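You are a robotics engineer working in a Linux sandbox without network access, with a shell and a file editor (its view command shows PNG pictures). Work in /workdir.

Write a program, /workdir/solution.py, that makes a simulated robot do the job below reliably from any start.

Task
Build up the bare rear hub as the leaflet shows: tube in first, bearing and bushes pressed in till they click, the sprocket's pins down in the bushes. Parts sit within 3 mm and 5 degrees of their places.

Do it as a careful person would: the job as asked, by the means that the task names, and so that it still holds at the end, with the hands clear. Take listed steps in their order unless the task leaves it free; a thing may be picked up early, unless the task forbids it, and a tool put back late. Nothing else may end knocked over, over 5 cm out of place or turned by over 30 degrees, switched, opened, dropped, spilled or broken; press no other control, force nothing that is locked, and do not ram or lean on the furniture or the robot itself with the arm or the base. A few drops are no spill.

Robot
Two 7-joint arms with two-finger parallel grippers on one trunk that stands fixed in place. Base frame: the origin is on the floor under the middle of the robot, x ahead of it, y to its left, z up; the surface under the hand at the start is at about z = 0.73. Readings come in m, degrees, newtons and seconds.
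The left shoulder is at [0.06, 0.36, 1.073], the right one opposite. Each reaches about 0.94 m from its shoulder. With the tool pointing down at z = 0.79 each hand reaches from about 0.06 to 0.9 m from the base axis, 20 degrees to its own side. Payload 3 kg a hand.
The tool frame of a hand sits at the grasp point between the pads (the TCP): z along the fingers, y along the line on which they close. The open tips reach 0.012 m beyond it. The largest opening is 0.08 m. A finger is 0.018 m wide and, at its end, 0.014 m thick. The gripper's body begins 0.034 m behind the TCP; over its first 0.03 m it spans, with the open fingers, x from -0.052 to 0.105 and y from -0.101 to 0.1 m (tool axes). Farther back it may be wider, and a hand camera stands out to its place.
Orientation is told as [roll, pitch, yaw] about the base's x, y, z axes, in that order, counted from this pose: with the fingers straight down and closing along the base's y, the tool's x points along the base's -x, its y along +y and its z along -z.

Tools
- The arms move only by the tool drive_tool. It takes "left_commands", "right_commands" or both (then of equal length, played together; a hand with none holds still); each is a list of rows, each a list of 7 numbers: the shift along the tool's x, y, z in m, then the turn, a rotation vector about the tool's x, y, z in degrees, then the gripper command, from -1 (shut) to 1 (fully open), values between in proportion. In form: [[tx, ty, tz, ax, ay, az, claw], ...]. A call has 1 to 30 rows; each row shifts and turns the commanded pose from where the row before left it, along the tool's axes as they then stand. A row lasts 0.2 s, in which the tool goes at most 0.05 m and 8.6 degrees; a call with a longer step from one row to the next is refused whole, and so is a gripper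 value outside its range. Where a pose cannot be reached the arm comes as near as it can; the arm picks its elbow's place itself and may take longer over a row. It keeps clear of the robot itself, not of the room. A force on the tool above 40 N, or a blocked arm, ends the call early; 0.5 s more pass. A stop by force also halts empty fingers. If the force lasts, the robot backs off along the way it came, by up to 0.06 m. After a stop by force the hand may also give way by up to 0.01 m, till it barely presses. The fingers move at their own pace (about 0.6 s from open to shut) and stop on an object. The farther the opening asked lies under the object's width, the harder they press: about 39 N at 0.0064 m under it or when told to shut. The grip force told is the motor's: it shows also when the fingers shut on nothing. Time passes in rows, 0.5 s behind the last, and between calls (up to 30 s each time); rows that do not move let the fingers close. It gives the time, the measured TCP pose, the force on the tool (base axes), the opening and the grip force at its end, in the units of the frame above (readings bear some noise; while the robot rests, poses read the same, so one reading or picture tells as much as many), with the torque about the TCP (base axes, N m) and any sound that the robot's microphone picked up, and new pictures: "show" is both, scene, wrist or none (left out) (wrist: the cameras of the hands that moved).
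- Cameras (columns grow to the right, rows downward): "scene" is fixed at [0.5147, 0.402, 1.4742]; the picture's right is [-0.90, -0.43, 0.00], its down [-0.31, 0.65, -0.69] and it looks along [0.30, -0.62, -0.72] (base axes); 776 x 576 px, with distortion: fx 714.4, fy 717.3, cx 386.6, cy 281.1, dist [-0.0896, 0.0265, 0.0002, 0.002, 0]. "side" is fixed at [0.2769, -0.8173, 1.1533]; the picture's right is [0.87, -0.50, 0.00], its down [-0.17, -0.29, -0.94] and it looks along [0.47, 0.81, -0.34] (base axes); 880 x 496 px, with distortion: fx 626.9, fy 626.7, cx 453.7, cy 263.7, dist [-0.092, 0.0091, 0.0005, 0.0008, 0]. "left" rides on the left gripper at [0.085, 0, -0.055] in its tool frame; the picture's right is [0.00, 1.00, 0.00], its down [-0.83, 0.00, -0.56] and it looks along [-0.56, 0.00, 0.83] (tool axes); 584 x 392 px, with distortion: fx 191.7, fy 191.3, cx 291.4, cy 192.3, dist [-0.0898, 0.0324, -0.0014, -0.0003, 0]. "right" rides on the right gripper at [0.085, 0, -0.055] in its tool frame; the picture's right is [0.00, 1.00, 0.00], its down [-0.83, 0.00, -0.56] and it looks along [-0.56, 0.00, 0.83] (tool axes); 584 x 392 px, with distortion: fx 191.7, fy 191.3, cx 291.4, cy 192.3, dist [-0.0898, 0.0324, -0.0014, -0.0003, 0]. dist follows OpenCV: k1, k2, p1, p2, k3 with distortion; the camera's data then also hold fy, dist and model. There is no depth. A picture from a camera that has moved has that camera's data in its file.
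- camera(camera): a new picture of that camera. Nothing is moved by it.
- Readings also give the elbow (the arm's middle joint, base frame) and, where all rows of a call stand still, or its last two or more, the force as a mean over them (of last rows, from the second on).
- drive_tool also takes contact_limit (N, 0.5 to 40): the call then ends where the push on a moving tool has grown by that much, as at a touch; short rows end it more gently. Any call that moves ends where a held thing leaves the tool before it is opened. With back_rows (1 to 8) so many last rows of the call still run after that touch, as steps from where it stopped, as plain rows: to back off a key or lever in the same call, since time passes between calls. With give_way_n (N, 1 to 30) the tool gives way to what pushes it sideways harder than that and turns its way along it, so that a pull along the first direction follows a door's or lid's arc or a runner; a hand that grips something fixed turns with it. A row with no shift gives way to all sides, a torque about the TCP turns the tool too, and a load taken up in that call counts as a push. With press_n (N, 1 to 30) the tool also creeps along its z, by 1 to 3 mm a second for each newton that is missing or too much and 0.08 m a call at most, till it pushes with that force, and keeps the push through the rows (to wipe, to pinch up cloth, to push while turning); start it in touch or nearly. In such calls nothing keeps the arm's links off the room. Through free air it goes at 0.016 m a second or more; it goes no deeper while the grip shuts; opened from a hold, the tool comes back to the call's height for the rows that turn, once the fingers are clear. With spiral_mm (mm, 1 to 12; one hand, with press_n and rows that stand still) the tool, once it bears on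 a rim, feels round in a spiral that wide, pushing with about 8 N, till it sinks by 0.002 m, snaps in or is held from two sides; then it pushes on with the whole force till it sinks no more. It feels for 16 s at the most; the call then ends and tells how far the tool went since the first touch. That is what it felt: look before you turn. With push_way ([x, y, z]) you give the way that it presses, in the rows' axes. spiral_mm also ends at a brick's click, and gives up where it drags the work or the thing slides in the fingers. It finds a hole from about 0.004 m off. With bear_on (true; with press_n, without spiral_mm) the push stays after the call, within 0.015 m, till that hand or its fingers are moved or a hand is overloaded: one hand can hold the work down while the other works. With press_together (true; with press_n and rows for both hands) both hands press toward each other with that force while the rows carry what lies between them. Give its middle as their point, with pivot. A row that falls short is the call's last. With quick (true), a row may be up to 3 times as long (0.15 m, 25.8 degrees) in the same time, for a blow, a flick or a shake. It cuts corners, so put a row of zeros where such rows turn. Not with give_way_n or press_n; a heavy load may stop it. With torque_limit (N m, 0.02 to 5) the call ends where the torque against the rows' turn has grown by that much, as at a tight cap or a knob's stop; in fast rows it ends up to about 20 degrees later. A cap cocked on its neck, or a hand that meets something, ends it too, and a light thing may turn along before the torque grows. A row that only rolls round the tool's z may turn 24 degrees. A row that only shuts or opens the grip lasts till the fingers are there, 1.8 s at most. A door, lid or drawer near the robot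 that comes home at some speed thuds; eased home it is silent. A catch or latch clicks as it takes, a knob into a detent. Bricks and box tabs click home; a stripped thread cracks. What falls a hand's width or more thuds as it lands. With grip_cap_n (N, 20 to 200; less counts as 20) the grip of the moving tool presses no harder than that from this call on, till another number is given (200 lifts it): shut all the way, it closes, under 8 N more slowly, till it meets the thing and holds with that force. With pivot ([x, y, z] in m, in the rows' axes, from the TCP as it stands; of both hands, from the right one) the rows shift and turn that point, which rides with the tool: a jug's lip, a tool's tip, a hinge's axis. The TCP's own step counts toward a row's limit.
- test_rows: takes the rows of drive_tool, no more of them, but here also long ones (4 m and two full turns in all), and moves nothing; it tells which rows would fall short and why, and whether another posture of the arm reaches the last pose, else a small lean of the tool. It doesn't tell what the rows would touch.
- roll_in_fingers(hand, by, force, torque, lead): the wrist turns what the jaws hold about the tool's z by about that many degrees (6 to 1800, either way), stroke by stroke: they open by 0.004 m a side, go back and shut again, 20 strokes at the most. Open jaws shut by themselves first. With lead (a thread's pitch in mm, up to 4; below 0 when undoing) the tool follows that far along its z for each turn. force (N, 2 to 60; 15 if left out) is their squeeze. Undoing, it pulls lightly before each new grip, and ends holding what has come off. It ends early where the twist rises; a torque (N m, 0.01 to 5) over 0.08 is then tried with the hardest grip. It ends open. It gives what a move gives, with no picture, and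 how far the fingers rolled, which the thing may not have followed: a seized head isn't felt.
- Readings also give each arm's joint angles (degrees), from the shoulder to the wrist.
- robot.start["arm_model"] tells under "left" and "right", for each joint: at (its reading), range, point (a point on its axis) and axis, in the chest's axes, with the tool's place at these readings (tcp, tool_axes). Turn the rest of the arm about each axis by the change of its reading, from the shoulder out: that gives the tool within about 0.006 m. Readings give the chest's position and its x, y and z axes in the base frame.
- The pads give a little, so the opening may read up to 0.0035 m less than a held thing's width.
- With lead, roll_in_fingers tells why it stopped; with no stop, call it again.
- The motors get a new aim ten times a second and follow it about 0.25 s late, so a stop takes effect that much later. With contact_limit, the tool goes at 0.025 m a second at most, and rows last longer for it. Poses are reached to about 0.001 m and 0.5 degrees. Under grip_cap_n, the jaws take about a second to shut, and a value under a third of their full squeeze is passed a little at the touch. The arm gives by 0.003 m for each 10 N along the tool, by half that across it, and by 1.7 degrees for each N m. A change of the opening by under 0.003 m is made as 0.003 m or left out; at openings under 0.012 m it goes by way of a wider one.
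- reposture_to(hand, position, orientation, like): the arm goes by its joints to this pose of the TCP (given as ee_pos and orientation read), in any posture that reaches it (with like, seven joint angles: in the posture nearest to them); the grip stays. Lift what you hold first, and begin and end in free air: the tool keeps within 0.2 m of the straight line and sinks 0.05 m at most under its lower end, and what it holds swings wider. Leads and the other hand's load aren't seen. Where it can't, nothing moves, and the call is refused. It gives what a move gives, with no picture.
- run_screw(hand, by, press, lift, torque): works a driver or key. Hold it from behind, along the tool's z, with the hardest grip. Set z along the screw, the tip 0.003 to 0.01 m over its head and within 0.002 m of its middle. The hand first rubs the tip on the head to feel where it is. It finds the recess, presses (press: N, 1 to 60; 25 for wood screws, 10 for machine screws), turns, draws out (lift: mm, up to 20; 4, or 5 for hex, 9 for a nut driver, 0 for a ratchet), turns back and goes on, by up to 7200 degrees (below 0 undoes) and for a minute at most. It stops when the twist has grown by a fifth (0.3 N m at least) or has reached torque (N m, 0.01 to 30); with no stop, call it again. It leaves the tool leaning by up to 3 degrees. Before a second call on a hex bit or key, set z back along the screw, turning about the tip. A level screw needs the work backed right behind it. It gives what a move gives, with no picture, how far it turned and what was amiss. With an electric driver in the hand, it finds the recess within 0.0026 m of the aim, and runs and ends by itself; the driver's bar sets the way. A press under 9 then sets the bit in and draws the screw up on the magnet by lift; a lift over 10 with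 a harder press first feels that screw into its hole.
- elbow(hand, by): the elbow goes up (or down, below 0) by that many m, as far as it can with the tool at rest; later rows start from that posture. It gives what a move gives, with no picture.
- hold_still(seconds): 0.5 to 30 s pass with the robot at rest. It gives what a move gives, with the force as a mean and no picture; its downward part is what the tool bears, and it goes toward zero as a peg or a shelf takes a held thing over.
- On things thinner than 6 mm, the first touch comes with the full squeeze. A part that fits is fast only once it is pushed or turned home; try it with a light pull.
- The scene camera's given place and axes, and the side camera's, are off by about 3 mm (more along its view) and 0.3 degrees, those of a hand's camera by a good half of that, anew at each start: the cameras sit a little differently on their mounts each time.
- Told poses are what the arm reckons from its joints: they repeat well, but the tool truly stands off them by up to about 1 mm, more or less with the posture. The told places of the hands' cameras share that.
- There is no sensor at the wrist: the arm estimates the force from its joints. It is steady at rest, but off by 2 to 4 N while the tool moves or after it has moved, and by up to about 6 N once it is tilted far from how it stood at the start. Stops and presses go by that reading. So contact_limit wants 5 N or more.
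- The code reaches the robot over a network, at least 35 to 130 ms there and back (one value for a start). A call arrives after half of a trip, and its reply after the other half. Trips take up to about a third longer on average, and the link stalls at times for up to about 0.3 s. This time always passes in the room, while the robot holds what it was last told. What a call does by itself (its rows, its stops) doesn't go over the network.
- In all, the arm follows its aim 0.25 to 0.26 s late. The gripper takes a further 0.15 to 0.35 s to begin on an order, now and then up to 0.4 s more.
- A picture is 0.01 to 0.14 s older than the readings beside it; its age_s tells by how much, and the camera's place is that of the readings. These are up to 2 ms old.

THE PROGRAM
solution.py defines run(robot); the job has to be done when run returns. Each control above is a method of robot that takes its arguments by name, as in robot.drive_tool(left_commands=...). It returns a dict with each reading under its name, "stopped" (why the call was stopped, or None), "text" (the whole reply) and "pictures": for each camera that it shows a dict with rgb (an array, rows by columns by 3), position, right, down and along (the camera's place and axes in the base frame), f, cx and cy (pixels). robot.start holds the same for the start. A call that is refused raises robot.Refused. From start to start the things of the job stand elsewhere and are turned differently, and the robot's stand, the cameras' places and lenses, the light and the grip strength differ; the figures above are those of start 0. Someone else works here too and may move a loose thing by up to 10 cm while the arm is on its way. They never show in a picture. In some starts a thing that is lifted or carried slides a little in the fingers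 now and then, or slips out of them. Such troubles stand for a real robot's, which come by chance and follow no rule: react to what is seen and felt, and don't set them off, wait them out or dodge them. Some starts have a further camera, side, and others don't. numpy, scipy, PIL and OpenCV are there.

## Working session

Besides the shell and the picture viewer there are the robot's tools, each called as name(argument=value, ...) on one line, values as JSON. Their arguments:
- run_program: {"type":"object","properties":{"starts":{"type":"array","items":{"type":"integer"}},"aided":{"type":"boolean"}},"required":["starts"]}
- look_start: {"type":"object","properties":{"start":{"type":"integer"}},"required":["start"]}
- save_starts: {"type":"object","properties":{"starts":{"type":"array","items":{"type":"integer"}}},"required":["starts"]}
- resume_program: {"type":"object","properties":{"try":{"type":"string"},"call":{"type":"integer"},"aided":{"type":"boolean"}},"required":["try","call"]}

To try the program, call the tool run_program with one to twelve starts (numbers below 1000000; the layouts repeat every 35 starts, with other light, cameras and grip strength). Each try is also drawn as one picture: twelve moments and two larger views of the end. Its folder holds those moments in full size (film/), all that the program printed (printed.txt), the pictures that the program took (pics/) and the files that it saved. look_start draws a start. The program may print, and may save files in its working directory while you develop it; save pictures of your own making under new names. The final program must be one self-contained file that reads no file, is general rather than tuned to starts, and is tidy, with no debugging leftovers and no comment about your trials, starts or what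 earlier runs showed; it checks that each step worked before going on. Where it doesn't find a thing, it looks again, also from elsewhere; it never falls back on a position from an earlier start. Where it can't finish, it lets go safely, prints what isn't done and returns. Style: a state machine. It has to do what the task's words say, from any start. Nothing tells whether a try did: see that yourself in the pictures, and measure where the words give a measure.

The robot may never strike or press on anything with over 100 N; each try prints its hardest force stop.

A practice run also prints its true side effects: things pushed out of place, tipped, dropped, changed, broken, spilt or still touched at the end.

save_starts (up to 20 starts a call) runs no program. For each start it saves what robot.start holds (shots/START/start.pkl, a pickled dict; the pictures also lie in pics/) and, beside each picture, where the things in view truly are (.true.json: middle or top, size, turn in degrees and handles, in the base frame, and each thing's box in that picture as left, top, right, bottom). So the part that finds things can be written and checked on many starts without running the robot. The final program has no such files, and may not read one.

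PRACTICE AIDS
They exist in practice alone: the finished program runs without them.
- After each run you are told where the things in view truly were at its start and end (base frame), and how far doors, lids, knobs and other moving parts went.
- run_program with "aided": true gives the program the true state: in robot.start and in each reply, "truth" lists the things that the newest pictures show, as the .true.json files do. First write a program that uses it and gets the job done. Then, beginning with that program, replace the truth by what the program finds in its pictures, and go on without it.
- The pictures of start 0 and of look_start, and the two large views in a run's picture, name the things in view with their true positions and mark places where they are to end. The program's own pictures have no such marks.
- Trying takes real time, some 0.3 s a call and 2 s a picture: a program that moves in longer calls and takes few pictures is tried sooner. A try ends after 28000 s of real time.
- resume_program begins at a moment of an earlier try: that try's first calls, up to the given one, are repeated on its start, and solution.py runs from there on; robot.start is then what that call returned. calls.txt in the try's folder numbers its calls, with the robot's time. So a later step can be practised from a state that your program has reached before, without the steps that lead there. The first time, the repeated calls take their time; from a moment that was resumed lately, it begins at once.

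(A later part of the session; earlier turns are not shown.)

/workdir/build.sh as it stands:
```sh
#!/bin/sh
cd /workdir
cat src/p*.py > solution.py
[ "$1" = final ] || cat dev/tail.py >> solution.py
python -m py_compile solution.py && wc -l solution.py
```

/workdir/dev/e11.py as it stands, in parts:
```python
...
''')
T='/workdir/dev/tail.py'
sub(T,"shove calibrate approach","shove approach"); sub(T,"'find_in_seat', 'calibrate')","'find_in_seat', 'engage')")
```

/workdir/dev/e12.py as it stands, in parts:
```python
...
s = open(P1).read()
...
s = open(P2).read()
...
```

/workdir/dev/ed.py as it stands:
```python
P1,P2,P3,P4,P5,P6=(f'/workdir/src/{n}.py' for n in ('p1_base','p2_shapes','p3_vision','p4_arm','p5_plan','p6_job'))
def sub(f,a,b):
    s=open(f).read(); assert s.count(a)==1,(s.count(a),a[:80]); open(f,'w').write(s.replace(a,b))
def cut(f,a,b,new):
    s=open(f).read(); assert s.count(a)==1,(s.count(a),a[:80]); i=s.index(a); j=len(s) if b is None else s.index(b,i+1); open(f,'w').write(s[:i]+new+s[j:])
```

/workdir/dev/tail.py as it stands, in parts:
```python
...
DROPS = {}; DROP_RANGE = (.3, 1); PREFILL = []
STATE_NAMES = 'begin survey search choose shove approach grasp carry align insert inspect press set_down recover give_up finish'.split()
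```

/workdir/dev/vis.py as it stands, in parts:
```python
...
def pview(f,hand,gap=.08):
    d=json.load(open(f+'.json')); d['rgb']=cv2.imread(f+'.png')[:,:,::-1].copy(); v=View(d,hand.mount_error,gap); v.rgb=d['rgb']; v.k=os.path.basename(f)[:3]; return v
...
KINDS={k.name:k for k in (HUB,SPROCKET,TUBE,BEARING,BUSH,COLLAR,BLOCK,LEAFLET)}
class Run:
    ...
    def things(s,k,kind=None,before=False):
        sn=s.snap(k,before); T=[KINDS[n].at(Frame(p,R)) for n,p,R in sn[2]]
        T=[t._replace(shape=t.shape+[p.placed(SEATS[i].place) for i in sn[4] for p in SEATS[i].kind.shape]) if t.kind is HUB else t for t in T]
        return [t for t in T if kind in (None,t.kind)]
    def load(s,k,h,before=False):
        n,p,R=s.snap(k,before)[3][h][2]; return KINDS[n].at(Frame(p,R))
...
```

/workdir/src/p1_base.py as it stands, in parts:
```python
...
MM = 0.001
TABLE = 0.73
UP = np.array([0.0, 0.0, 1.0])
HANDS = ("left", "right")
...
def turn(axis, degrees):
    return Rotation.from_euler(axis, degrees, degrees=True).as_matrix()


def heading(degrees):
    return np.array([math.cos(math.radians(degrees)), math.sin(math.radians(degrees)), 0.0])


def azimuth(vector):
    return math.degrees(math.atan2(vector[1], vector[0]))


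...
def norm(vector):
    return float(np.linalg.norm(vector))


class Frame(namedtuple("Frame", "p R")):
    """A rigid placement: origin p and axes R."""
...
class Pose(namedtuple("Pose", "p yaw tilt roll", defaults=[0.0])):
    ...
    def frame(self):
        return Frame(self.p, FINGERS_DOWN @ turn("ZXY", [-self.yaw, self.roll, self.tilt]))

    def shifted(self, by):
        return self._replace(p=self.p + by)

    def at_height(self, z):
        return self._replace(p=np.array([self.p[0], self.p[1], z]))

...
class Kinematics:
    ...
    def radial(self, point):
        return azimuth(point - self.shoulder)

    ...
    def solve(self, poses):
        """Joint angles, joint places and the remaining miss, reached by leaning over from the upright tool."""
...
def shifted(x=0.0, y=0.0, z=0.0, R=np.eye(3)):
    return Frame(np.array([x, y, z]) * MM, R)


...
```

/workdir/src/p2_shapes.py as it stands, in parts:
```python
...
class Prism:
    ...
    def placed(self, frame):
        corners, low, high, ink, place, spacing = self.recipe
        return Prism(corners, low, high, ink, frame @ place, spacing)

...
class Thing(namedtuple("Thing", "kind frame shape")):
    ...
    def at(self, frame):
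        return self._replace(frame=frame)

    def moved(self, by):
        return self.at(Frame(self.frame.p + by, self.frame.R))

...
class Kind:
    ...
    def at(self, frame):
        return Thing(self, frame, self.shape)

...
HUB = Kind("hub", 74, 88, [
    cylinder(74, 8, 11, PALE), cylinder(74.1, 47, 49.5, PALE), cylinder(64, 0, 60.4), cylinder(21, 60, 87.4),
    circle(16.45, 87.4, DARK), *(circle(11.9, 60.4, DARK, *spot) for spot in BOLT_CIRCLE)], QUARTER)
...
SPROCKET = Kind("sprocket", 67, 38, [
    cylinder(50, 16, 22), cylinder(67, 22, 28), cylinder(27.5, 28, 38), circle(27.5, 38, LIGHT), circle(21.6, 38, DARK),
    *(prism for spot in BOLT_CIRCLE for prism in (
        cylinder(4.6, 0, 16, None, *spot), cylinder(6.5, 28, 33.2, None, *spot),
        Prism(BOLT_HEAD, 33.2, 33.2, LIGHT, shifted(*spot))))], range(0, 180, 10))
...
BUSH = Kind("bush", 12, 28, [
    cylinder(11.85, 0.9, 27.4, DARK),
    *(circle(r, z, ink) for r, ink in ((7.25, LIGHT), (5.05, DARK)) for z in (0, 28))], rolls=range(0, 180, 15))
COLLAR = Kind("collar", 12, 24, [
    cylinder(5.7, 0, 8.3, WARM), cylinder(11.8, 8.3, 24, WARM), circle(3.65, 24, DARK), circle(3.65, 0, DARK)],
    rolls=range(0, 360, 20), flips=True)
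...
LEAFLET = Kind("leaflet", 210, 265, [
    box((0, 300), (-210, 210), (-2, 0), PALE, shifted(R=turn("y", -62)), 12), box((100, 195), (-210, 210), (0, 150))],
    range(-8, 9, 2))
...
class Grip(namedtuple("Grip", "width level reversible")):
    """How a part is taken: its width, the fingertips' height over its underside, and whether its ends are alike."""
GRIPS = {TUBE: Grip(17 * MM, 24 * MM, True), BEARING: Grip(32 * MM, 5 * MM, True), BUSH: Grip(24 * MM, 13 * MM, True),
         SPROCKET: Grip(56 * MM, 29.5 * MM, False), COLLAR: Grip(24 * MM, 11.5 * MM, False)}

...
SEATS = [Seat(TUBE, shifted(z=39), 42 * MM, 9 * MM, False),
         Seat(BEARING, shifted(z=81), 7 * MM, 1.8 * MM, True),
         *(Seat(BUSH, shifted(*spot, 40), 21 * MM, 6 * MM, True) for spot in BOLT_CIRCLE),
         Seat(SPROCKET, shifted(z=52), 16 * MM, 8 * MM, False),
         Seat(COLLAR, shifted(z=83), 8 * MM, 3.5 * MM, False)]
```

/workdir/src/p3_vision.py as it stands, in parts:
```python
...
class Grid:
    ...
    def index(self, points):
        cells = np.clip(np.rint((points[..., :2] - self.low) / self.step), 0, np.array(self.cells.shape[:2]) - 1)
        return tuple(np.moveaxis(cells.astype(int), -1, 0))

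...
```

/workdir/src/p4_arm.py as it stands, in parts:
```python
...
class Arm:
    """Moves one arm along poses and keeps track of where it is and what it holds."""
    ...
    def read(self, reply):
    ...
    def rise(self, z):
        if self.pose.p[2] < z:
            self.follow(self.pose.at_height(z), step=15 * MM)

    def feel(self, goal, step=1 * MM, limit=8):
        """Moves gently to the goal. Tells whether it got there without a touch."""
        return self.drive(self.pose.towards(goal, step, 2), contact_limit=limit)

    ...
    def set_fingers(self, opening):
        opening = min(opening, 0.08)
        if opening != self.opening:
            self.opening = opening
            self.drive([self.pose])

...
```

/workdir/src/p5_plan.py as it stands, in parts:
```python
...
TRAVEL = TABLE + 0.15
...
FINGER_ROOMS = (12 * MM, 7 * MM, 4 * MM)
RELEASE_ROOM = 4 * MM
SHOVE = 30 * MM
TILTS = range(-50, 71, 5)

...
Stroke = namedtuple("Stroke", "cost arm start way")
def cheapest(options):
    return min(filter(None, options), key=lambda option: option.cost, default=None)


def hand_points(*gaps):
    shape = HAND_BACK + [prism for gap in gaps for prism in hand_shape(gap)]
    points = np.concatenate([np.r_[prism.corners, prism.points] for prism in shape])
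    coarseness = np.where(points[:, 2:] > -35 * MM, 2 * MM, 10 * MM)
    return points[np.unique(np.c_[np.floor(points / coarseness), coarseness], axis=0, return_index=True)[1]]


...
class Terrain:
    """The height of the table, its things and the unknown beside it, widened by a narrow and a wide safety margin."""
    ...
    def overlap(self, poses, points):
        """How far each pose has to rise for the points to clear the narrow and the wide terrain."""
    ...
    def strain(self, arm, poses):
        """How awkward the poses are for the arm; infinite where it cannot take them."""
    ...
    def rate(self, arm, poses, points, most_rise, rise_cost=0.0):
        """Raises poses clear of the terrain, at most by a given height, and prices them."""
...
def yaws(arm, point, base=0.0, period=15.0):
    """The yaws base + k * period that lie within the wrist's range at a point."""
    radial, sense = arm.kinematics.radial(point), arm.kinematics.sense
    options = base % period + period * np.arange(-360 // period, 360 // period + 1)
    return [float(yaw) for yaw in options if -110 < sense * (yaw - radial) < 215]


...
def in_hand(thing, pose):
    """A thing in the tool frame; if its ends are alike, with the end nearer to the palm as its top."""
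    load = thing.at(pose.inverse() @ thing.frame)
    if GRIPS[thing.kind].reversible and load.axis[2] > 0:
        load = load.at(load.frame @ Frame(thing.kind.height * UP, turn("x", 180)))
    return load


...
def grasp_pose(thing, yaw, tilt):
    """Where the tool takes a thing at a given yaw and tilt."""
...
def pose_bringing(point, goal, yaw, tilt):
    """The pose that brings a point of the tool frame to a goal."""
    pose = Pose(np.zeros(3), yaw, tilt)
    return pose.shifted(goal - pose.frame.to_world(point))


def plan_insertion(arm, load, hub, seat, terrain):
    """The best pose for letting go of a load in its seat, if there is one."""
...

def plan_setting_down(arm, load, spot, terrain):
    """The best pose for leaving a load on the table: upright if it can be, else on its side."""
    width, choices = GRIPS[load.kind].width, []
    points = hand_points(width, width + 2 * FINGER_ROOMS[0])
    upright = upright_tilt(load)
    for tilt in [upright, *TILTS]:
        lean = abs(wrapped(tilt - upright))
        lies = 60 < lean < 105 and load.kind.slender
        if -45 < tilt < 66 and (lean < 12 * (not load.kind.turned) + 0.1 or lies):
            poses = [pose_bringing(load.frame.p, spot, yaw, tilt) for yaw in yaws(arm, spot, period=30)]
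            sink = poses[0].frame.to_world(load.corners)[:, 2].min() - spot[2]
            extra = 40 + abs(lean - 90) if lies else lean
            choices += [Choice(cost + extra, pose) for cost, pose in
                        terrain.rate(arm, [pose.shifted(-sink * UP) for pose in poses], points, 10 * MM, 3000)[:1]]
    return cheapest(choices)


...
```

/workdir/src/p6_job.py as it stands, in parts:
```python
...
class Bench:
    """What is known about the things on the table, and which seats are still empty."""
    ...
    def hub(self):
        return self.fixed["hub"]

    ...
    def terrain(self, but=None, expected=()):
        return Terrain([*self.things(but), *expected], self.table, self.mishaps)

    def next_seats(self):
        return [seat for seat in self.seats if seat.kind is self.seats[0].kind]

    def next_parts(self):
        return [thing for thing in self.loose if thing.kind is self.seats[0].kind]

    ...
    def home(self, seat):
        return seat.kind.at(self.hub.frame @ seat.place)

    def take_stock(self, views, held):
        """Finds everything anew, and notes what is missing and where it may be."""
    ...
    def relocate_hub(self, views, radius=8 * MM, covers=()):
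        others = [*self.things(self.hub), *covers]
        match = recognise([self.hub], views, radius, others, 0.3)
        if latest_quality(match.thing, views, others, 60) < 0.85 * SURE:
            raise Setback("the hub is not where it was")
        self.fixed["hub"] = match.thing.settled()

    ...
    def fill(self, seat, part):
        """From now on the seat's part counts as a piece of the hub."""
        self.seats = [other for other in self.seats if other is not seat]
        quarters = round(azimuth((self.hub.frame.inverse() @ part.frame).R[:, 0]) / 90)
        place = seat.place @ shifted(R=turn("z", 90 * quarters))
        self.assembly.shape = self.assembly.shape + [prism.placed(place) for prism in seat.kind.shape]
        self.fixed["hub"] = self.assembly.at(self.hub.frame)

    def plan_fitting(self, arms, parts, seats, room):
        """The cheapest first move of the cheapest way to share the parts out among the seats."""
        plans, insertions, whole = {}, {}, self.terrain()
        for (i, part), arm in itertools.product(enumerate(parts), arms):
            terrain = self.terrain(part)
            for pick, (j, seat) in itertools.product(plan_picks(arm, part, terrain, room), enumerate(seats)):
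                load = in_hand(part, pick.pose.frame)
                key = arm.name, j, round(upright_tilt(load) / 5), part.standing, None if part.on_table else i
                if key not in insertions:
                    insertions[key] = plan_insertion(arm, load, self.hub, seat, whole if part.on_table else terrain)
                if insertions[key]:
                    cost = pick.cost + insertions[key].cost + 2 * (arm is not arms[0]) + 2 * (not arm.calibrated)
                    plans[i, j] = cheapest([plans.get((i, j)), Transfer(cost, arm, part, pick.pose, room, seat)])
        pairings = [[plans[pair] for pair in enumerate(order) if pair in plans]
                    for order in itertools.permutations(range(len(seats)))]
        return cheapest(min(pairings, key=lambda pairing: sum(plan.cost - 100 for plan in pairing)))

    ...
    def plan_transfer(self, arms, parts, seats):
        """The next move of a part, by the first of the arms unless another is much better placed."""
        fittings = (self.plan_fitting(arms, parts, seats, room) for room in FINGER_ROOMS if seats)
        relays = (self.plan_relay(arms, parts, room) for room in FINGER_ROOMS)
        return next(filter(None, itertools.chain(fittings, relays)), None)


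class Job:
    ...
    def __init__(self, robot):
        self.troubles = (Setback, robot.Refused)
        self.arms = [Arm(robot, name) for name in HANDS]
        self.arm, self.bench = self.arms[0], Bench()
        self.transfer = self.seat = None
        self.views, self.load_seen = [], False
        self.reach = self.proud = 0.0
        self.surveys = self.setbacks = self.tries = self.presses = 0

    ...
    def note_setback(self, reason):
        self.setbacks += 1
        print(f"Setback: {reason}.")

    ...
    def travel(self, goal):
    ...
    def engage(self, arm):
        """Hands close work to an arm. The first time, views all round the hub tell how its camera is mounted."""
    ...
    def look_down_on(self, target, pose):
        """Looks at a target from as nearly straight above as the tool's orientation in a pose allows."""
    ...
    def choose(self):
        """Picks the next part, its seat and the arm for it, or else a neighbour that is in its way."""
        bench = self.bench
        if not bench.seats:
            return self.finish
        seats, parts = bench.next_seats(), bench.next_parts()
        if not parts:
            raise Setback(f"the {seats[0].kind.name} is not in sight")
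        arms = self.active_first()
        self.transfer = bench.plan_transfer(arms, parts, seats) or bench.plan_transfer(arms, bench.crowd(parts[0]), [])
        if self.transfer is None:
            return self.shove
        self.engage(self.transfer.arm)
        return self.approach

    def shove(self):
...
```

View /workdir/runs/020_start117/film.png

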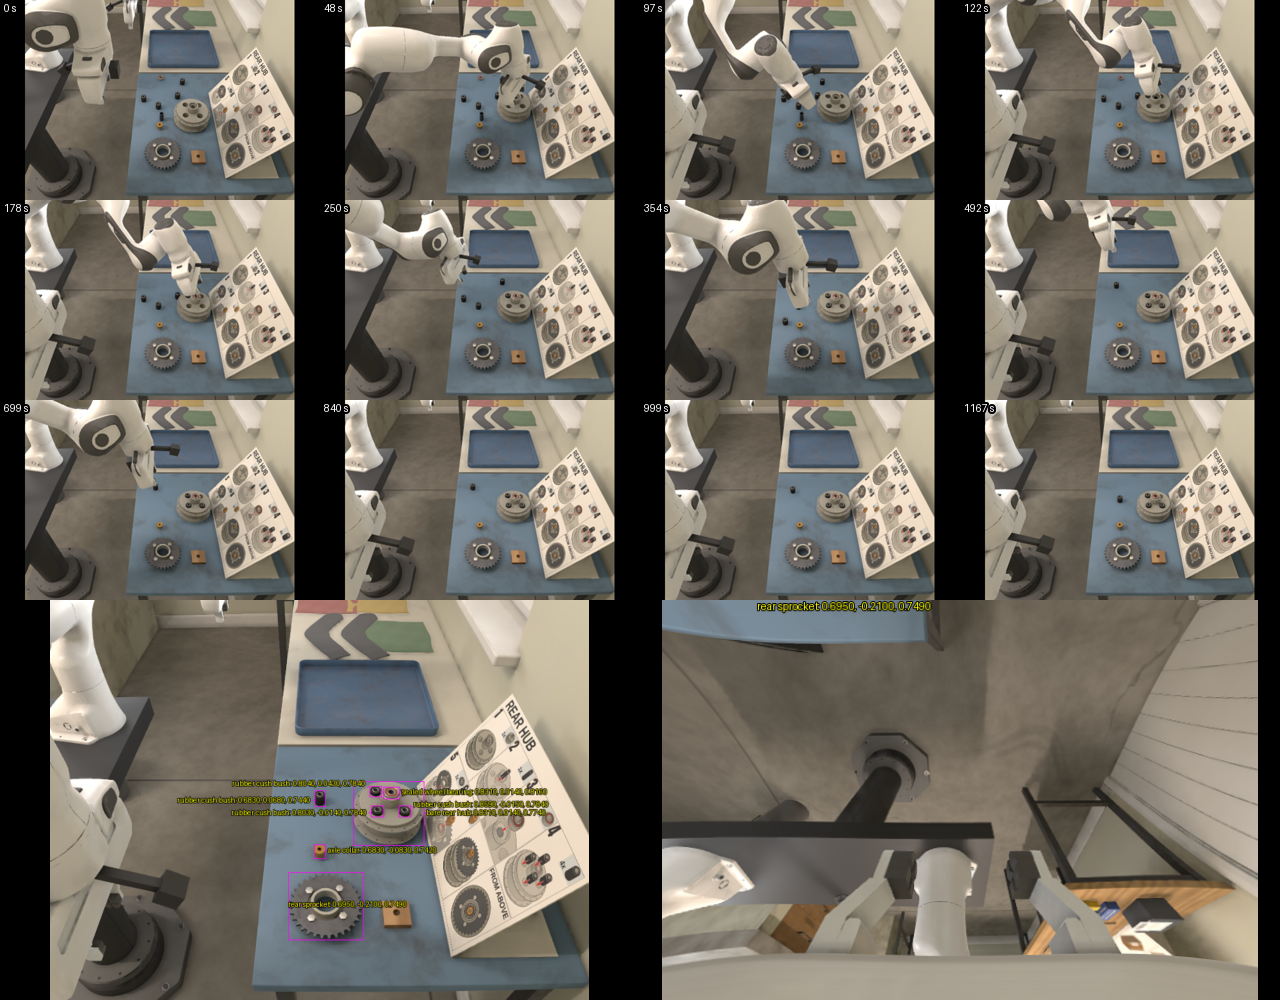

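```bash
cd /workdir; ls runs/020_start117/pics | wc -l; ls runs/020_start117/pics | tr '\n' ' ' | cut -c1-2500; echo; awk '{printf "%s:%s:%s ", $1, $2, substr($4,1,1)}' runs/020_start117/calls.txt | cut -c1400-4200; cat dev/vis.py; cat dev/dry.py | head -60
```

```text
290
000_left.json 000_left.png 000_right.json 000_right.png 000_scene.json 000_scene.png 000_side.json 000_side.png 008_right.json 008_right.png 011_right.json 011_right.png 015_left.json 015_left.png 017_left.json 017_left.png 021_right.json 021_right.png 024_right.json 024_right.png 026_right.json 026_right.png 028_right.json 028_right.png 031_right.json 031_right.png 034_right.json 034_right.png 039_left.json 039_left.png 042_left.json 042_left.png 045_left.json 045_left.png 047_left.json 047_left.png 049_left.json 049_left.png 052_left.json 052_left.png 055_left.json 055_left.png 059_left.json 059_left.png 064_left.json 064_left.png 068_left.json 068_left.png 071_left.json 071_left.png 077_left.json 077_left.png 082_left.json 082_left.png 086_left.json 086_left.png 089_left.json 089_left.png 094_left.json 094_left.png 098_left.json 098_left.png 101_left.json 101_left.png 107_left.json 107_left.png 111_left.json 111_left.png 122_left.json 122_left.png 126_left.json 126_left.png 129_left.json 129_left.png 134_left.json 134_left.png 137_left.json 137_left.png 140_left.json 140_left.png 146_left.json 146_left.png 150_left.json 150_left.png 162_left.json 162_left.png 166_right.json 166_right.png 168_right.json 168_right.png 170_right.json 170_right.png 172_right.json 172_right.png 175_right.json 175_right.png 179_right.json 179_right.png 183_right.json 183_right.png 186_right.json 186_right.png 190_right.json 190_right.png 195_right.json 195_right.png 199_right.json 199_right.png 210_right.json 210_right.png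 216_left.json 216_left.png 219_left.json 219_left.png 223_left.json 223_left.png 228_left.json 228_left.png 237_left.json 237_left.png 239_left.json 239_left.png 242_right.json 242_right.png 246_right.json 246_right.png 250_left.json 250_left.png 253_left.json 253_left.png 257_left.json 257_left.png 261_left.json 261_left.png 265_left.json 265_left.png 270_left.json 270_left.png 274_left.json 274_left.png 285_left.json 285_left.png 290_right.json 290_right.png 293_right.json 293_right.png 297_right.json 297_right.png 306_right.json 306_right.png 308_right.json 308_right.png 312_left.json 312_left.png 315_left.json 315_left.png 319_right.json 319_right.png 322_right.json 322_right.png 326_right.json 326_right.png 335_right.json 335_right.png 337_right.json 337_right.png 340_left.json 340_left.png 342_left.json 342_left.png 346_right.json 346_right.png 349_right.json 349_right.png 353_right.json 353_right.png 362_right.json 362_right.png 364_right.json 364_ri

:d 131:218.9:d 132:220.7:d 133:221.8:d 134:223.0:d 135:225.1:d 136:225.2:c 137:233.1:d 138:237.4:d 139:237.4:c 140:239.5:d 141:239.6:c 142:242.2:d 143:242.3:c 144:243.8:d 145:243.9:c 146:245.2:d 147:247.9:d 148:248.0:c 149:250.2:d 150:251.7:d 151:251.8:c 152:252.8:d 153:255.8:d 154:257.4:d 155:257.5:c 156:260.2:d 157:262.8:d 158:262.8:c 159:264.3:d 160:265.7:d 161:265.7:c 162:267.3:d 163:268.6:d 164:269.6:d 165:273.5:d 166:273.6:c 167:274.8:d 168:276.6:d 169:277.9:d 170:278.0:c 171:279.4:d 172:281.0:d 173:282.4:d 174:284.1:d 175:286.3:d 176:288.0:d 177:289.2:d 178:290.6:d 179:292.3:d 180:292.4:c 181:299.6:d 182:300.3:d 183:304.1:d 184:305.2:e 185:305.3:c 186:307.5:d 187:309.1:d 188:309.1:c 189:310.1:d 190:313.1:d 191:315.0:d 192:315.0:c 193:317.6:d 194:321.4:d 195:323.0:e 196:323.2:c 197:327.7:d 198:329.5:d 199:333.6:d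 200:334.8:d 201:337.4:d 202:341.2:d 203:343.0:r 204:343.0:c 205:345.6:d 206:345.7:c 207:348.8:d 208:351.4:d 209:351.4:c 210:353.9:d 211:355.3:r 212:355.4:c 213:369.8:d 214:374.2:d 215:374.2:c 216:376.7:d 217:378.3:d 218:378.4:c 219:379.4:d 220:382.4:d 221:384.2:d 222:384.3:c 223:386.9:d 224:390.6:d 225:392.1:e 226:392.1:c 227:394.0:d 228:395.4:d 229:395.4:c 230:397.2:d 231:398.5:d 232:399.7:d 233:402.2:d 234:402.3:c 235:403.8:d 236:405.6:d 237:406.8:d 238:406.8:c 239:408.3:d 240:409.3:d 241:410.7:d 242:412.4:d 243:414.6:d 244:416.4:d 245:417.5:d 246:418.7:d 247:419.8:d 248:419.9:c 249:441.1:d 250:442.4:d 251:446.3:d 252:446.4:c 253:453.7:d 254:455.3:d 255:455.3:c 256:456.4:d 257:459.3:d 258:461.0:d 259:461.0:c 260:463.6:d 261:466.4:d 262:468.2:d 263:472.4:d 264:473.5:d 265:476.1:d 266:480.1:d 267:480.2:c 268:482.5:d 269:482.5:c 270:485.8:d 271:488.3:d 272:489.8:r 273:489.9:c 274:492.2:d 275:492.3:c 276:522.4:d 277:526.9:d 278:527.0:c 279:533.8:d 280:535.4:d 281:535.5:c 282:536.5:d 283:539.5:d 284:540.6:d 285:540.7:c 286:543.3:d 287:545.7:d 288:547.5:d 289:551.6:d 290:552.8:d 291:555.4:d 292:558.4:d 293:558.5:c 294:560.9:d 295:561.0:c 296:564.7:d 297:567.6:d 298:567.6:c 299:570.2:d 300:570.2:c 301:595.3:d 302:599.5:d 303:599.5:c 304:606.7:d 305:608.3:d 306:608.4:c 307:609.4:d 308:612.3:d 309:614.0:d 310:614.1:c 311:616.7:d 312:619.2:d 313:621.0:d 314:625.1:d 315:626.3:d 316:628.9:d 317:632.3:d 318:632.4:c 319:634.9:d 320:634.9:c 321:638.0:d 322:640.7:d 323:640.7:c 324:643.2:d 325:643.3:c 326:654.3:d 327:657.2:d 328:657.3:c 329:659.6:d 330:661.2:d 331:661.2:c 332:662.3:d 333:665.2:d 334:666.9:d 335:667.0:c 336:669.6:d 337:673.1:d 338:674.9:d 339:679.1:d 340:680.3:d 341:682.8:d 342:687.3:d 343:688.8:r 344:688.9:c 345:691.1:d 346:691.2:c 347:694.5:d 348:696.9:d 349:697.0:c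 350:699.4:d 351:699.4:c 352:715.7:d 353:715.8:c 354:718.6:d 355:720.2:d 356:720.2:c 357:721.3:d 358:724.2:d 359:725.6:d 360:725.7:c 361:728.3:d 362:731.0:d 363:732.1:e 36
import sys,glob,pickle,time,types,os; sys.path.insert(0,'/workdir/dev')
os.environ['OMP_NUM_THREADS']='1'
exec(''.join(open(f).read() for f in sorted(glob.glob('/workdir/src/p[1-3]*.py'))))
np.set_printoptions(precision=1,suppress=True,linewidth=200)
def views_of(run,sel=None,mounts=None):
    L=pickle.load(open(run+'/log.pkl','rb')); V=[]; hands={h:types.SimpleNamespace(gap=.08,mount_error=shifted(),name=h) for h in HANDS}
    for k,(n,kw,r) in enumerate(L):
        if not isinstance(r,dict): continue
        for h in HANDS:
            if h+'_finger_gap' in r: hands[h].gap=r[h+'_finger_gap']
            if k and h in r.get('pictures',{}) and (sel is None or k in sel):
                v=View(r['pictures'][h],(mounts or {}).get(h,shifted()),hands[h].gap); v.rgb=r['pictures'][h]['rgb']; v.k=k; v.hand=h; v.truth=r.get('truth'); V.append(v)
    return V,L
def draw(v,things,sc=2,crop=None,others=()):
    im=cv2.resize(v.rgb[:,:,::-1],None,fx=sc,fy=sc,interpolation=cv2.INTER_CUBIC)
    for t in things:
        for p in v.contours(t,others)[1]: cv2.circle(im,tuple(((p+.5)*sc-.5).round().astype(int).tolist()),1 if sc>2 else 0,(0,0,255) if sc>2 else (0,255,255),-1)
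    if crop is not None:
        c=np.clip((v.project(things[0].middle)).astype(int),crop,v.size-crop)*sc; im=im[c[1]-crop*sc:c[1]+crop*sc,c[0]-crop*sc:c[0]+crop*sc]
    cv2.putText(im,str(v.k),(3,14),0,.5,(0,255,0)); return im
def tile(ims,n,f='dev/t.png'):
    ims=list(ims)
    while len(ims)%n: ims.append(ims[0]*0)
    cv2.imwrite(f,np.vstack([np.hstack(ims[k:k+n]) for k in range(0,len(ims),n)]))
NAME={'hub':'hub','tube':'tube','sprocket':'sprocket','collar':'collar','bearing':'bearing','bush':'bush','block':'block','leaflet':'leaflet'}
def terr(t,tr):
    c=[np.array(x['centre']) for x in tr if x['name'].split()[-1]==t.kind.name]
    if not c: return None
    return min(((t.middle-x)*1000 for x in c),key=norm)
import json
def pview(f,hand,gap=.08):
    d=json.load(open(f+'.json')); d['rgb']=cv2.imread(f+'.png')[:,:,::-1].copy(); v=View(d,hand.mount_error,gap); v.rgb=d['rgb']; v.k=os.path.basename(f)[:3]; return v
def radii(t,V,others=()):
    out=[]
    for i,p in enumerate(t.shape):
        if p.ink is None: continue
        sh=[p]+[Prism(*q.recipe[:3],None,*q.recipe[4:]) for q in t.shape if q is not p and q.solid]; tt=t._replace(shape=sh); d=[];n=0
        for v in V:
            pts,uv,nn,ok=v.edges(tt,2,others); n+=len(ok)
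            if len(ok): w=tt.frame.to_world(pts); d+=list((((uv-v.project(w))*nn).sum(1)*v.frame.to_local(w)[:,2]/v.focal[0]*1000)[ok])
        if d: out.append('r%.1f/z%d:%+.2f~%.2f(%d%%)'%(np.linalg.norm((p.recipe[0][0]+p.recipe[0][1])/2),p.recipe[2],np.median(d),np.median(abs(d-np.median(d)))*1.5,100*len(d)/n))
    return ' '.join(out)
KINDS={k.name:k for k in (HUB,SPROCKET,TUBE,BEARING,BUSH,COLLAR,BLOCK,LEAFLET)}
class Run:
    def __init__(s,name):
        s.d=f'/workdir/runs/{name}'; s.L=pickle.load(open(s.d+'/log.pkl','rb')); s.S=pickle.load(open(s.d+'/snaps.pkl','rb'))
        s.F=dict(zip([k for k,x in enumerate(s.L) if k and x[2].get('pictures')],sorted((f for f in glob.glob(s.d+'/pics/*.png') if '/000_' not in f),key=lambda f:int(os.path.basename(f).split('_')[0]))))
    def snap(s,k,before=False):
        i=next((i for i,x in enumerate(s.S) if x[1]>=k),len(s.S)-1); return s.S[i-before]
    def view(s,k,raw=False):
        r=s.L[k][2]; h=next(iter(r['pictures'])); p=dict(r['pictures'][h]); p['rgb']=cv2.imread(s.F[k])[:,:,::-1].copy()
        gap=next(x[2][h+'_finger_gap'] for x in s.L[k::-1] if h+'_finger_gap' in x[2]); m,dz,_=s.snap(k,True)[3][h]
        p['position']=np.array(p['position'])-(0 if raw else dz)*UP; v=View(p,shifted() if raw else Frame(*m),gap); v.rgb=p['rgb']; v.k=k; v.hand=h; v.truth=r.get('truth'); return v
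    def things(s,k,kind=None,before=False):
        sn=s.snap(k,before); T=[KINDS[n].at(Frame(p,R)) for n,p,R in sn[2]]
        T=[t._replace(shape=t.shape+[p.placed(SEATS[i].place) for i in sn[4] for p in SEATS[i].kind.shape]) if t.kind is HUB else t for t in T]
        return [t for t in T if kind in (None,t.kind)]
    def load(s,k,h,before=False):
        n,p,R=s.snap(k,before)[3][h][2]; return KINDS[n].at(Frame(p,R))
def zoom(v,things,at=None,half=40,sc=5,others=(),gain=1.0):
    c=np.clip(v.project(things[0].middle if at is None else at).astype(int),half,v.size-half)
    im=v.rgb[c[1]-half:c[1]+half,c[0]-half:c[0]+half,::-1]; im=(255*(im/255.)**(1/gain)).astype(np.uint8)
    im=cv2.resize(im,None,fx=sc,fy=sc,interpolation=cv2.INTER_CUBIC)
    for t in things:
        for p in v.contours(t,others)[1]: cv2.circle(im,tuple(((p-c+half+.5)*sc-.5).round().astype(int).tolist()),1,(0,0,255),-1)
    cv2.putText(im,str(v.k),(3,14),0,.5,(0,255,0)); return im
def resid(sets):
    acc={}
    for t,V,others in sets:
        for i,p in enumerate(t.shape):
            if p.ink is None: continue
            sh=[p]+[Prism(*q.recipe[:3],None,*q.recipe[4:]) for q in t.shape if q is not p and q.solid]; tt=t._replace(shape=sh)
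            r=np.linalg.norm((p.recipe[0][0]+p.recipe[0][1])/2)
            for v in V:
                pts,uv,nn,ok=v.edges(tt,2,others)
                if not len(ok): continue
                w=tt.frame.to_world(pts); d=((uv-v.project(w))*nn).sum(1)*v.frame.to_local(w)[:,2]/v.focal[0]*1000
                zs=p.corners[:,2]; 
                for z,x,o in zip(pts[:,2],d,ok):
                    g='' if not p.solid else 'lo' if z<zs.min()+1e-4 else 'hi' if z>zs.max()-1e-4 else 'side'
                    acc.setdefault('r%.2f/z%.1f%s'%(r,p.recipe[2],g),[]).append(x if o else np.nan)
    for k,d in acc.items():
        d=np.array(d); m=np.nanmedian(d); print('  ',k,'%+.2f~%.2f %d%% n%d'%(m,np.nanmedian(abs(d-m))*1.5,100*np.isfinite(d).mean(),len(d)))
# replays the recorded survey through the Bench and plans the first transfer
from vis import *
exec(''.join(open(f).read() for f in sorted(glob.glob('/workdir/src/p[4-6]*.py'))))
r=Run(sys.argv[1]); a,b=[(r.S[i-1][1],s[1]) for i,s in enumerate(r.S) if s[0]=='survey'][0]; V=[r.view(k,True) for k in r.F if a<k<=b]
B=Bench(); t0=time.time(); B.take_stock(V,[]); print([(t.kind.name,(t.middle*1000).round()) for t in B.things()],B.missing,time.time()-t0)
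rob=types.SimpleNamespace(start=r.L[0][2]); arms=[Arm(rob,h) for h in HANDS]
for k in (TUBE,BEARING,BUSH,SPROCKET,COLLAR):
    t0=time.time(); t=B.plan_transfer(arms,[p for p in B.loose if p.kind is k],[s for s in SEATS if s.kind is k]); print(k.name,t and (round(t.cost,1),t.arm.name,t.pick[1:],t.room,t.seat is not None),round(time.time()-t0))
print([(p.p,p.yaw,p.tilt) for p in plan_views(arms[1],B.hub.middle,B.terrain(),(10,25),3)])
t0=time.time(); B.missing=[BUSH]; print(B.look_for(BUSH,V,*B.hiding_places(BUSH)[0]),time.time()-t0)
r=Run('011_start5')
for k in (192,195,201,218):
    v=r.view(k); t=r.load(190,'right'); t0=time.time(); m=find_in_fingers(t.at(v.tool@t.frame),v,r.things(k,HUB)); print(k,round(m.quality,2),terr(m.thing,v.truth),m.thing.axis,[x['tilt'] for x in v.truth if 'bush' in x['name']],round(time.time()-t0,1))
```

```bash
cd /workdir/dev; cat > t_reach.py <<'EOF'
from vis import *
exec(''.join(open(f).read() for f in sorted(glob.glob('/workdir/src/p[4-6]*.py'))))
r=Run('018_start32'); L0=pickle.load(open('/workdir/runs/013_start18/log.pkl','rb'))[0][2]
rob=types.SimpleNamespace(start=L0); arms=[Arm(rob,h) for h in HANDS]
D='/workdir/runs/020_start117/pics/'
V=[pview(D+n,arms[0],.048) for n in ('306_right','308_right','312_left','315_left')]
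B=Bench(); B.take_stock(V,[]); print([(t.kind.name,(t.frame.p*1000).round(),round(azimuth(t.frame.R[:,0]))) for t in B.things()])
pickle.dump(([(t.kind.name,tuple(t.frame)) for t in B.things()],B.table),open('b117.pkl','wb'))
T=B.terrain(); hub=B.hub
for seat in SEATS[2:6]:
    goal=hub.frame@seat.place; print('seat',goal.p*1000)
    if goal.p[0]<.85 or goal.p[1]<.03: continue
    for arm in arms:
        print(arm.name,'radial',arm.kinematics.radial(goal.p))
        for tilt in range(-30,50,5):
            b=BUSH.at(Frame(np.array([.7,0,TABLE]),np.eye(3))); load=in_hand(b,grasp_pose(b,0,tilt).frame)
            poses=[pose_bringing(load.frame.p,goal.p,yaw,tilt) for yaw in yaws(arm,goal.p)]
            nar,wide=T.overlap(poses,hand_points(.024,.032)); poses=[p.shifted(max(0,n)*UP) for p,n in zip(poses,nar)]
            q,j,miss=arm.kinematics.solve(poses); st=np.linalg.norm(j[:,4]-j[:,0],axis=1)
            s1=T.strain(arm,poses); s2=T.strain(arm,[p.at_height(TRAVEL) for p in poses])
            print(tilt,' '.join('%d:r%.0f/s%.0f%s%s'%(p.yaw,n*1000,s*1000,'!'*int(m>.0005),'*'*int(np.isfinite(a))+'+'*int(np.isfinite(b))) for p,n,s,m,a,b in zip(poses,nar,st,miss,s1,s2) if n<.025 and s<.74))
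EOF
python t_reach.py
```

```text
[('leaflet', array([917., -97., 731.]), -1), ('hub', array([832.,  14., 730.]), 44), ('sprocket', array([ 695., -210.,  730.]), 139), ('block', array([ 825., -220.,  730.]), 1), ('collar', array([684., -82., 730.]), 0), ('bush', array([668., 163., 730.]), 0)]
seat [860.9  41.8 770. ]
left radial -21.655816290392707
-30 -135:r9/s719! -120:r9/s719! 15:r19/s708*+ 30:r9/s719! 45:r9/s719! 60:r10/s719! 75:r19/s719!
-25 -135:r9/s719! -120:r9/s719! 15:r18/s717+ 30:r9/s719! 45:r9/s719! 60:r9/s719! 75:r18/s719!
-20 -135:r9/s719! -120:r9/s719! 15:r15/s719! 30:r9/s719! 45:r9/s719! 60:r9/s719! 75:r12/s719!
-15 -150:r16/s719! -135:r9/s719! -120:r9/s719! 15:r11/s719! 30:r9/s719! 45:r9/s719! 60:r9/s719! 75:r11/s719!
-10 -165:r21/s719! -150:r9/s719! -135:r9/s719! -120:r9/s719! -105:r9/s719! 15:r9/s719! 30:r9/s719! 45:r9/s719! 60:r9/s719! 75:r9/s719!
-5 -165:r9/s719! -150:r9/s719! -135:r9/s719! -120:r9/s719! -105:r9/s719! 15:r9/s719! 30:r9/s719! 45:r9/s719! 60:r9/s719! 75:r9/s719!
0 -165:r9/s719! -150:r9/s719! -135:r9/s719! -120:r9/s719! -105:r9/s719! 15:r9/s719! 30:r9/s719! 45:r9/s719! 60:r9/s719! 75:r9/s719!
5 -165:r9/s719! -150:r9/s719! -135:r9/s719! -120:r9/s719! -105:r9/s719! 15:r9/s719! 30:r9/s719! 45:r9/s719! 60:r9/s719! 75:r9/s719!
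10 -165:r9/s719! -150:r9/s719! -135:r9/s719! -120:r9/s719! -105:r9/s719! 15:r9/s719! 30:r9/s719! 45:r9/s719! 60:r9/s719! 75:r9/s719!
15 -165:r11/s719! -150:r9/s719! -135:r9/s719! -120:r9/s719! -105:r11/s719! 15:r9/s719! 30:r9/s719! 45:r9/s719! 60:r9/s719!
20 -165:r15/s719! -150:r9/s719! -135:r9/s719! -120:r9/s719! -105:r12/s719! 15:r9/s719! 30:r9/s719! 45:r9/s719! 60:r9/s719!
25 -165:r18/s717+ -150:r9/s719! -135:r9/s719! -120:r9/s719! -105:r18/s719! 30:r9/s719! 45:r9/s719! 60:r9/s719!
30 -165:r19/s708*+ -150:r9/s719! -135:r9/s719! -120:r10/s719! -105:r19/s719! 30:r9/s719! 45:r9/s719! 60:r9/s719!
35 -180:r24/s689*+ -165:r20/s701*+ -150:r13/s719+ -135:r9/s719! -120:r14/s719! -105:r20/s719! 30:r9/s708! 45:r9/s719! 60:r13/s719!
40 -165:r21/s695*+ -150:r15/s715*+ -135:r9/s719! -120:r15/s719! -105:r21/s719! 45:r15/s719! 60:r20/s719!
45 -165:r22/s691*+ -150:r18/s711*+ -135:r11/s719! -120:r17/s719! -105:r22/s719! 75:r25/s719!
right radial 26.645091080404107
-30 15:r19/s719! 30:r9/s719! 45:r9/s719! 60:r10/s718! 75:r19/s719! 225:r9/s719! 240:r9/s719!
-25 15:r18/s719! 30:r9/s719! 45:r9/s717! 60:r9/s717! 75:r18/s719! 225:r9/s719! 240:r9/s719!
-20 15:r15/s719! 30:r9/s718! 45:r9/s717! 60:r9/s719! 75:r12/s719! 225:r9/s681! 240:r9/s719!
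-15 15:r11/s719! 30:r9/s719! 45:r9/s719! 60:r9/s719! 75:r11/s719! 210:r16/s708! 225:r9/s719! 240:r9/s719!
-10 15:r9/s719! 30:r9/s719! 45:r9/s719! 60:r9/s719! 75:r9/s719! 195:r21/s719! 210:r9/s719! 225:r9/s719! 240:r9/s719!
-5 15:r9/s719! 30:r9/s719! 45:r9/s719! 60:r9/s719! 75:r9/s719! 195:r9/s719! 210:r9/s719! 225:r9/s719! 240:r9/s719!
0 15:r9/s719! 30:r9/s719! 45:r9/s719! 60:r9/s719! 75:r9/s719! 195:r9/s719! 210:r9/s719! 225:r9/s719! 240:r9/s719!
5 15:r9/s719! 30:r9/s719! 45:r9/s719! 60:r9/s719! 75:r9/s719! 195:r9/s719! 210:r9/s719! 225:r9/s719! 240:r9/s719!
10 15:r9/s719! 30:r9/s719! 45:r9/s719! 60:r9/s719! 75:r9/s719! 195:r9/s719! 210:r9/s719! 225:r9/s719! 240:r9/s719!
15 15:r9/s719! 30:r9/s708! 45:r9/s719! 60:r9/s719! 195:r11/s719! 210:r9/s719! 225:r9/s719! 240:r9/s719!
20 15:r9/s681! 30:r9/s681! 45:r9/s681! 60:r9/s719! 195:r15/s719! 210:r9/s718! 225:r9/s717! 240:r9/s719!
25 30:r9/s639! 45:r9/s719! 60:r9/s639! 195:r18/s719! 210:r9/s719! 225:r9/s717! 240:r9/s719!
30 30:r9/s588! 45:r9/s719! 60:r9/s719! 195:r19/s719! 210:r9/s719! 225:r9/s719! 240:r10/s719!
35 30:r9/s719! 45:r9/s719! 60:r13/s719! 180:r24/s719! 195:r20/s719!+ 210:r13/s719!+ 225:r9/s719! 240:r14/s719!
40 45:r15/s719! 60:r20/s719! 195:r21/s714*+ 210:r15/s714*+ 225:r9/s718! 240:r15/s719!
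45 75:r25/s719! 195:r22/s709*+ 210:r18/s709*+ 225:r11/s713! 240:r17/s719!
seat [804.3  42.9 770. ]
seat [803.3 -13.7 770. ]
seat [859.8 -14.7 770. ]
```

```bash
cd /workdir/dev; cat > t_map.py <<'EOF'
from vis import *
exec(''.join(open(f).read() for f in sorted(glob.glob('/workdir/src/p[4-6]*.py'))))
L0=pickle.load(open('/workdir/runs/013_start18/log.pkl','rb'))[0][2]
rob=types.SimpleNamespace(start=L0); arms=[Arm(rob,h) for h in HANDS]
things,table=pickle.load(open('b117.pkl','rb')); leaf=LEAFLET.at(Frame(*things[0][1]))
half=int(sys.argv[1])
cases=[(.843,0,45,.917),(.843,0,0,.917),(.843,.08,45,.917),(.843,-.12,45,.917),(.843,-.2,25,.917),(.82,0,45,.917),(.80,0,45,.917),(.793,0,45,.867),(.793,0,0,.867),(.793,-.15,25,.867),(.62,0,45,.867),(.60,-.25,45,.867)]
for x,y,yaw,lx in cases[half::2]:
    t0=time.time(); lf=leaf.moved(np.array([lx-.917,0.097+(y if abs(y)>.1 else 0)*.5,0])); shape=HUB.shape; out=[]
    for i,seat in enumerate(SEATS):
        hub=HUB.at(Frame(np.array([x,y,TABLE]),turn('z',yaw)))._replace(shape=HUB.shape+[p.placed(s.place) for s in SEATS[:i] if s.kind is not seat.kind for p in s.kind.shape]+[p.placed(s.place) for s in SEATS if s.kind is seat.kind and s is not seat for p in s.kind.shape])
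        T=Terrain([lf,hub],np.ones_like(table),[]); b=seat.kind.at(Frame(np.array([.7,0,TABLE]),np.eye(3)))
        if seat.kind is BUSH and (hub.frame@seat.place).p[0]<x-.001: continue
        n=[[t for t in range(-30,46,10) if plan_insertion(arm,in_hand(b,grasp_pose(b,45,t).frame),hub,seat,T)] for arm in arms]
        out.append('%s %d+%d'%(seat.kind.name[:3],len(n[0]),len(n[1])))
    print(x,y,yaw,lx,*out,round(time.time()-t0),flush=True)
EOF
(python t_map.py 0 > m0.txt 2>&1 &); python t_map.py 1 > m1.txt 2>&1; sleep 5; cat m0.txt m1.txt
```

```text
0.843 0 45 0.917 tub 5+5 bea 5+5 bus 0+0 bus 0+0 spr 3+3 col 5+5 6
0.843 0.08 45 0.917 tub 7+1 bea 7+1 bus 2+0 bus 2+0 spr 7+0 col 7+1 5
0.843 -0.2 25 0.917 tub 0+8 bea 0+8 bus 0+5 bus 0+7 spr 0+8 col 0+8 3
0.8 0 45 0.917 tub 7+7 bea 7+7 bus 4+4 bus 4+4 spr 7+7 col 7+7 5
0.793 0 0 0.867 tub 7+7 bea 7+7 bus 5+5 bus 8+2 bus 2+8 spr 7+7 col 7+7 7
0.62 0 45 0.867 tub 8+8 bea 8+8 bus 8+7 bus 7+8 spr 8+8 col 8+8 5
0.843 0 0 0.917 tub 5+5 bea 5+5 bus 0+0 bus 1+0 bus 0+1 spr 1+1 col 5+5 7
0.843 -0.12 45 0.917 tub 0+7 bea 0+7 bus 0+4 bus 0+5 spr 0+7 col 0+7 5
0.82 0 45 0.917 tub 5+5 bea 5+5 bus 0+2 bus 2+0 spr 5+5 col 5+5 4
0.793 0 45 0.867 tub 7+7 bea 7+7 bus 5+4 bus 4+5 spr 7+7 col 7+7 6
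0.793 -0.15 25 0.867 tub 1+8 bea 1+8 bus 0+7 bus 0+8 spr 1+8 col 1+8 5
0.6 -0.25 45 0.867 tub 7+8 bea 7+8 bus 7+8 bus 5+8 spr 7+8 col 7+8 5
```

```bash
cd /workdir/dev; cat > e13.py <<'EOF'
from ed import *
sub(P2, '''         SPROCKET: Grip(56 * MM, 29.5 * MM, False), COLLAR: Grip(24 * MM, 11.5 * MM, False)}''',
'''         SPROCKET: Grip(56 * MM, 29.5 * MM, False), COLLAR: Grip(24 * MM, 11.5 * MM, False),
         HUB: Grip(42 * MM, 70 * MM, False)}''')
sub(P5, 'SHOVE = 30 * MM\n', 'SHOVE, DRAW = 30 * MM, 40 * MM\n')
sub(P5, '''def plan_setting_down(''', '''def plan_drawing(arm, hub, terrain, around):
    """The best stroke that draws the hub by its boss toward the arm, over bare table."""
    width, room = GRIPS[HUB].width, FINGER_ROOMS[1]
    poses = [grasp_pose(HUB.at(hub.frame), yaw, tilt) for yaw in yaws(arm, hub.middle) for tilt in range(0, 46, 15)]
    rim = hub.middle + (HUB.radius + 4 * MM) * np.array([[heading(angle)] for angle in range(0, 360, 5)])
    stages, strokes = np.linspace(DRAW / 4, DRAW, 4)[:, None], []
    for cost, pose in terrain.rate(arm, poses, hand_points(width + 2 * room, width + room), 6 * MM, 500)[:1]:
        for swerve in range(-60, 61, 15):
            way = -heading(arm.kinematics.radial(hub.middle) + swerve)
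            if (around.narrow[around.grid.index(rim + stages * way)] <= TABLE).all():
                strokes.append(Stroke(cost + abs(swerve) / 5, arm, pose, way))
    return cheapest(strokes)


def plan_setting_down(''')
sub(P6, '''    def plan_fitting(self''', '''    def hardly_reaches(self, arms, seats):
        """Whether the hub stands so far off that hardly any way of holding a part gets it into one of the seats."""
        terrain, part = Terrain(self.fixed.values(), self.table, []), self.home(seats[0])
        picks = [grasp_pose(part, azimuth(part.frame.R[:, 0]) + 45, tilt) for tilt in range(-30, 46, 10)]
        return sum(bool(plan_insertion(arm, in_hand(part, pick.frame), self.hub, seat, terrain))
                   for arm, pick, seat in itertools.product(arms, picks, seats)) < 3

    def plan_fitting(self''')
sub(P6, 'self.transfer = self.seat = None', 'self.transfer = self.stroke = self.seat = None')
sub(P6, '''        if self.transfer is None:
            return self.shove
        self.engage(self.transfer.arm)
        return self.approach
''', '''        stuck = self.transfer is None or self.transfer.seat is None or self.setbacks > 2
        if stuck and bench.hardly_reaches(arms, seats):
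            self.stroke = cheapest(plan_drawing(arm, bench.hub, bench.terrain(), bench.terrain(bench.hub))
                                   for arm in arms)
            if self.stroke:
                return self.draw_hub
        if self.transfer is None:
            return self.shove
        self.engage(self.transfer.arm)
        return self.approach

    def draw_hub(self):
        """Takes the hub by its boss and slides it a little nearer."""
        bench, (_, arm, start, way) = self.bench, self.stroke
        width, place = GRIPS[HUB].width, bench.hub.frame.p
        self.engage(arm)
        arm.set_fingers(width + 2 * FINGER_ROOMS[1])
        bench.relocate_hub([self.look_down_on(place + 0.06 * UP, start)])
        start = start.shifted(bench.hub.frame.p - place)
        self.travel(start.shifted(30 * MM * UP))
        if arm.feel(start, 2 * MM):
            arm.set_fingers(0.0)
        if abs(arm.gap - width) < 4 * MM:
            arm.feel(start.shifted(DRAW * way), 2 * MM, limit=30)
        arm.set_fingers(width + 2 * FINGER_ROOMS[1])
        arm.rise(TRAVEL)
        self.note_setback("the hub had to be drawn nearer")
        return self.survey
''')
sub('/workdir/dev/tail.py', 'choose shove', 'choose draw_hub shove')
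EOF
python e13.py; cd ..; ./build.sh final; python dev/unused.py; cd dev; cat > t_draw.py <<'EOF'
from vis import *
exec(''.join(open(f).read() for f in sorted(glob.glob('/workdir/src/p[4-6]*.py'))))
L0=pickle.load(open('/workdir/runs/013_start18/log.pkl','rb'))[0][2]
rob=types.SimpleNamespace(start=L0); arms=[Arm(rob,h) for h in HANDS]
things,table=pickle.load(open('b117.pkl','rb')); T=[KINDS[n].at(Frame(*f)) for n,f in things]
for x,y,yaw in ((.832,.014,44),(.843,0,0),(.843,0,20),(.82,0,45),(.80,0,45)):
    B=Bench(); B.table=table; B.fixed={'leaflet':T[0],'hub':B.assembly.at(Frame(np.array([x,y,TABLE]),turn('z',yaw)))}; B.loose=T[2:]
    for i in (0,1,3,4,5): B.fill(SEATS[i],B.home(SEATS[i]))
    t0=time.time(); h=B.hardly_reaches(arms,B.next_seats()); s=[plan_drawing(a,B.hub,B.terrain(),B.terrain(B.hub)) for a in arms]
    print(x,y,yaw,h,[k and (round(k.cost,1),k.start.p*1000,k.start.yaw,round(k.start.tilt),round(azimuth(k.way))) for k in s],round(time.time()-t0,1))
    B.fixed['hub']=B.hub.moved(DRAW*cheapest(s).way); t=B.plan_transfer(arms,B.next_parts(),B.next_seats()); print('   after',B.hardly_reaches(arms,B.next_seats()),t.cost,t.arm.name,t.seat is not None)
EOF
python t_draw.py; cd ..; ./build.sh
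```

```text
1694 solution.py
0.832 0.014 44 True [(np.float64(5.6), array([832. ,  14. , 814.9]), np.float64(-195.0), 30, 156), (np.float64(6.9), array([832. ,  14. , 814.9]), np.float64(210.0), 30, -154)] 1.3
   after False 12.443366833430245 left True
0.843 0 0 True [(np.float64(7.4), array([843. ,   0. , 814.9]), np.float64(-195.0), 30, 155), (np.float64(7.4), array([843. ,   0. , 814.9]), np.float64(195.0), 30, -155)] 1.2
   after False 13.119038884098423 left True
0.843 0 20 True [(np.float64(7.4), array([843. ,   0. , 814.9]), np.float64(-195.0), 30, 155), (np.float64(7.4), array([843. ,   0. , 814.9]), np.float64(195.0), 30, -155)] 0.9
   after False 14.726663172676497 left True
0.82 0 45 True [(np.float64(5.7), array([820. ,   0. , 814.9]), np.float64(-195.0), 30, 155), (np.float64(5.7), array([820. ,   0. , 814.9]), np.float64(195.0), 30, -155)] 1.3
   after False 13.406577836268 right True
0.8 0 45 False [(np.float64(5.3), array([800. ,   0. , 813.9]), np.float64(-210.0), 15, 154), (np.float64(5.3), array([800. ,   0. , 813.9]), np.float64(210.0), 15, -154)] 1.2
   after False 8.191032256499685 left True
1813 solution.py
```

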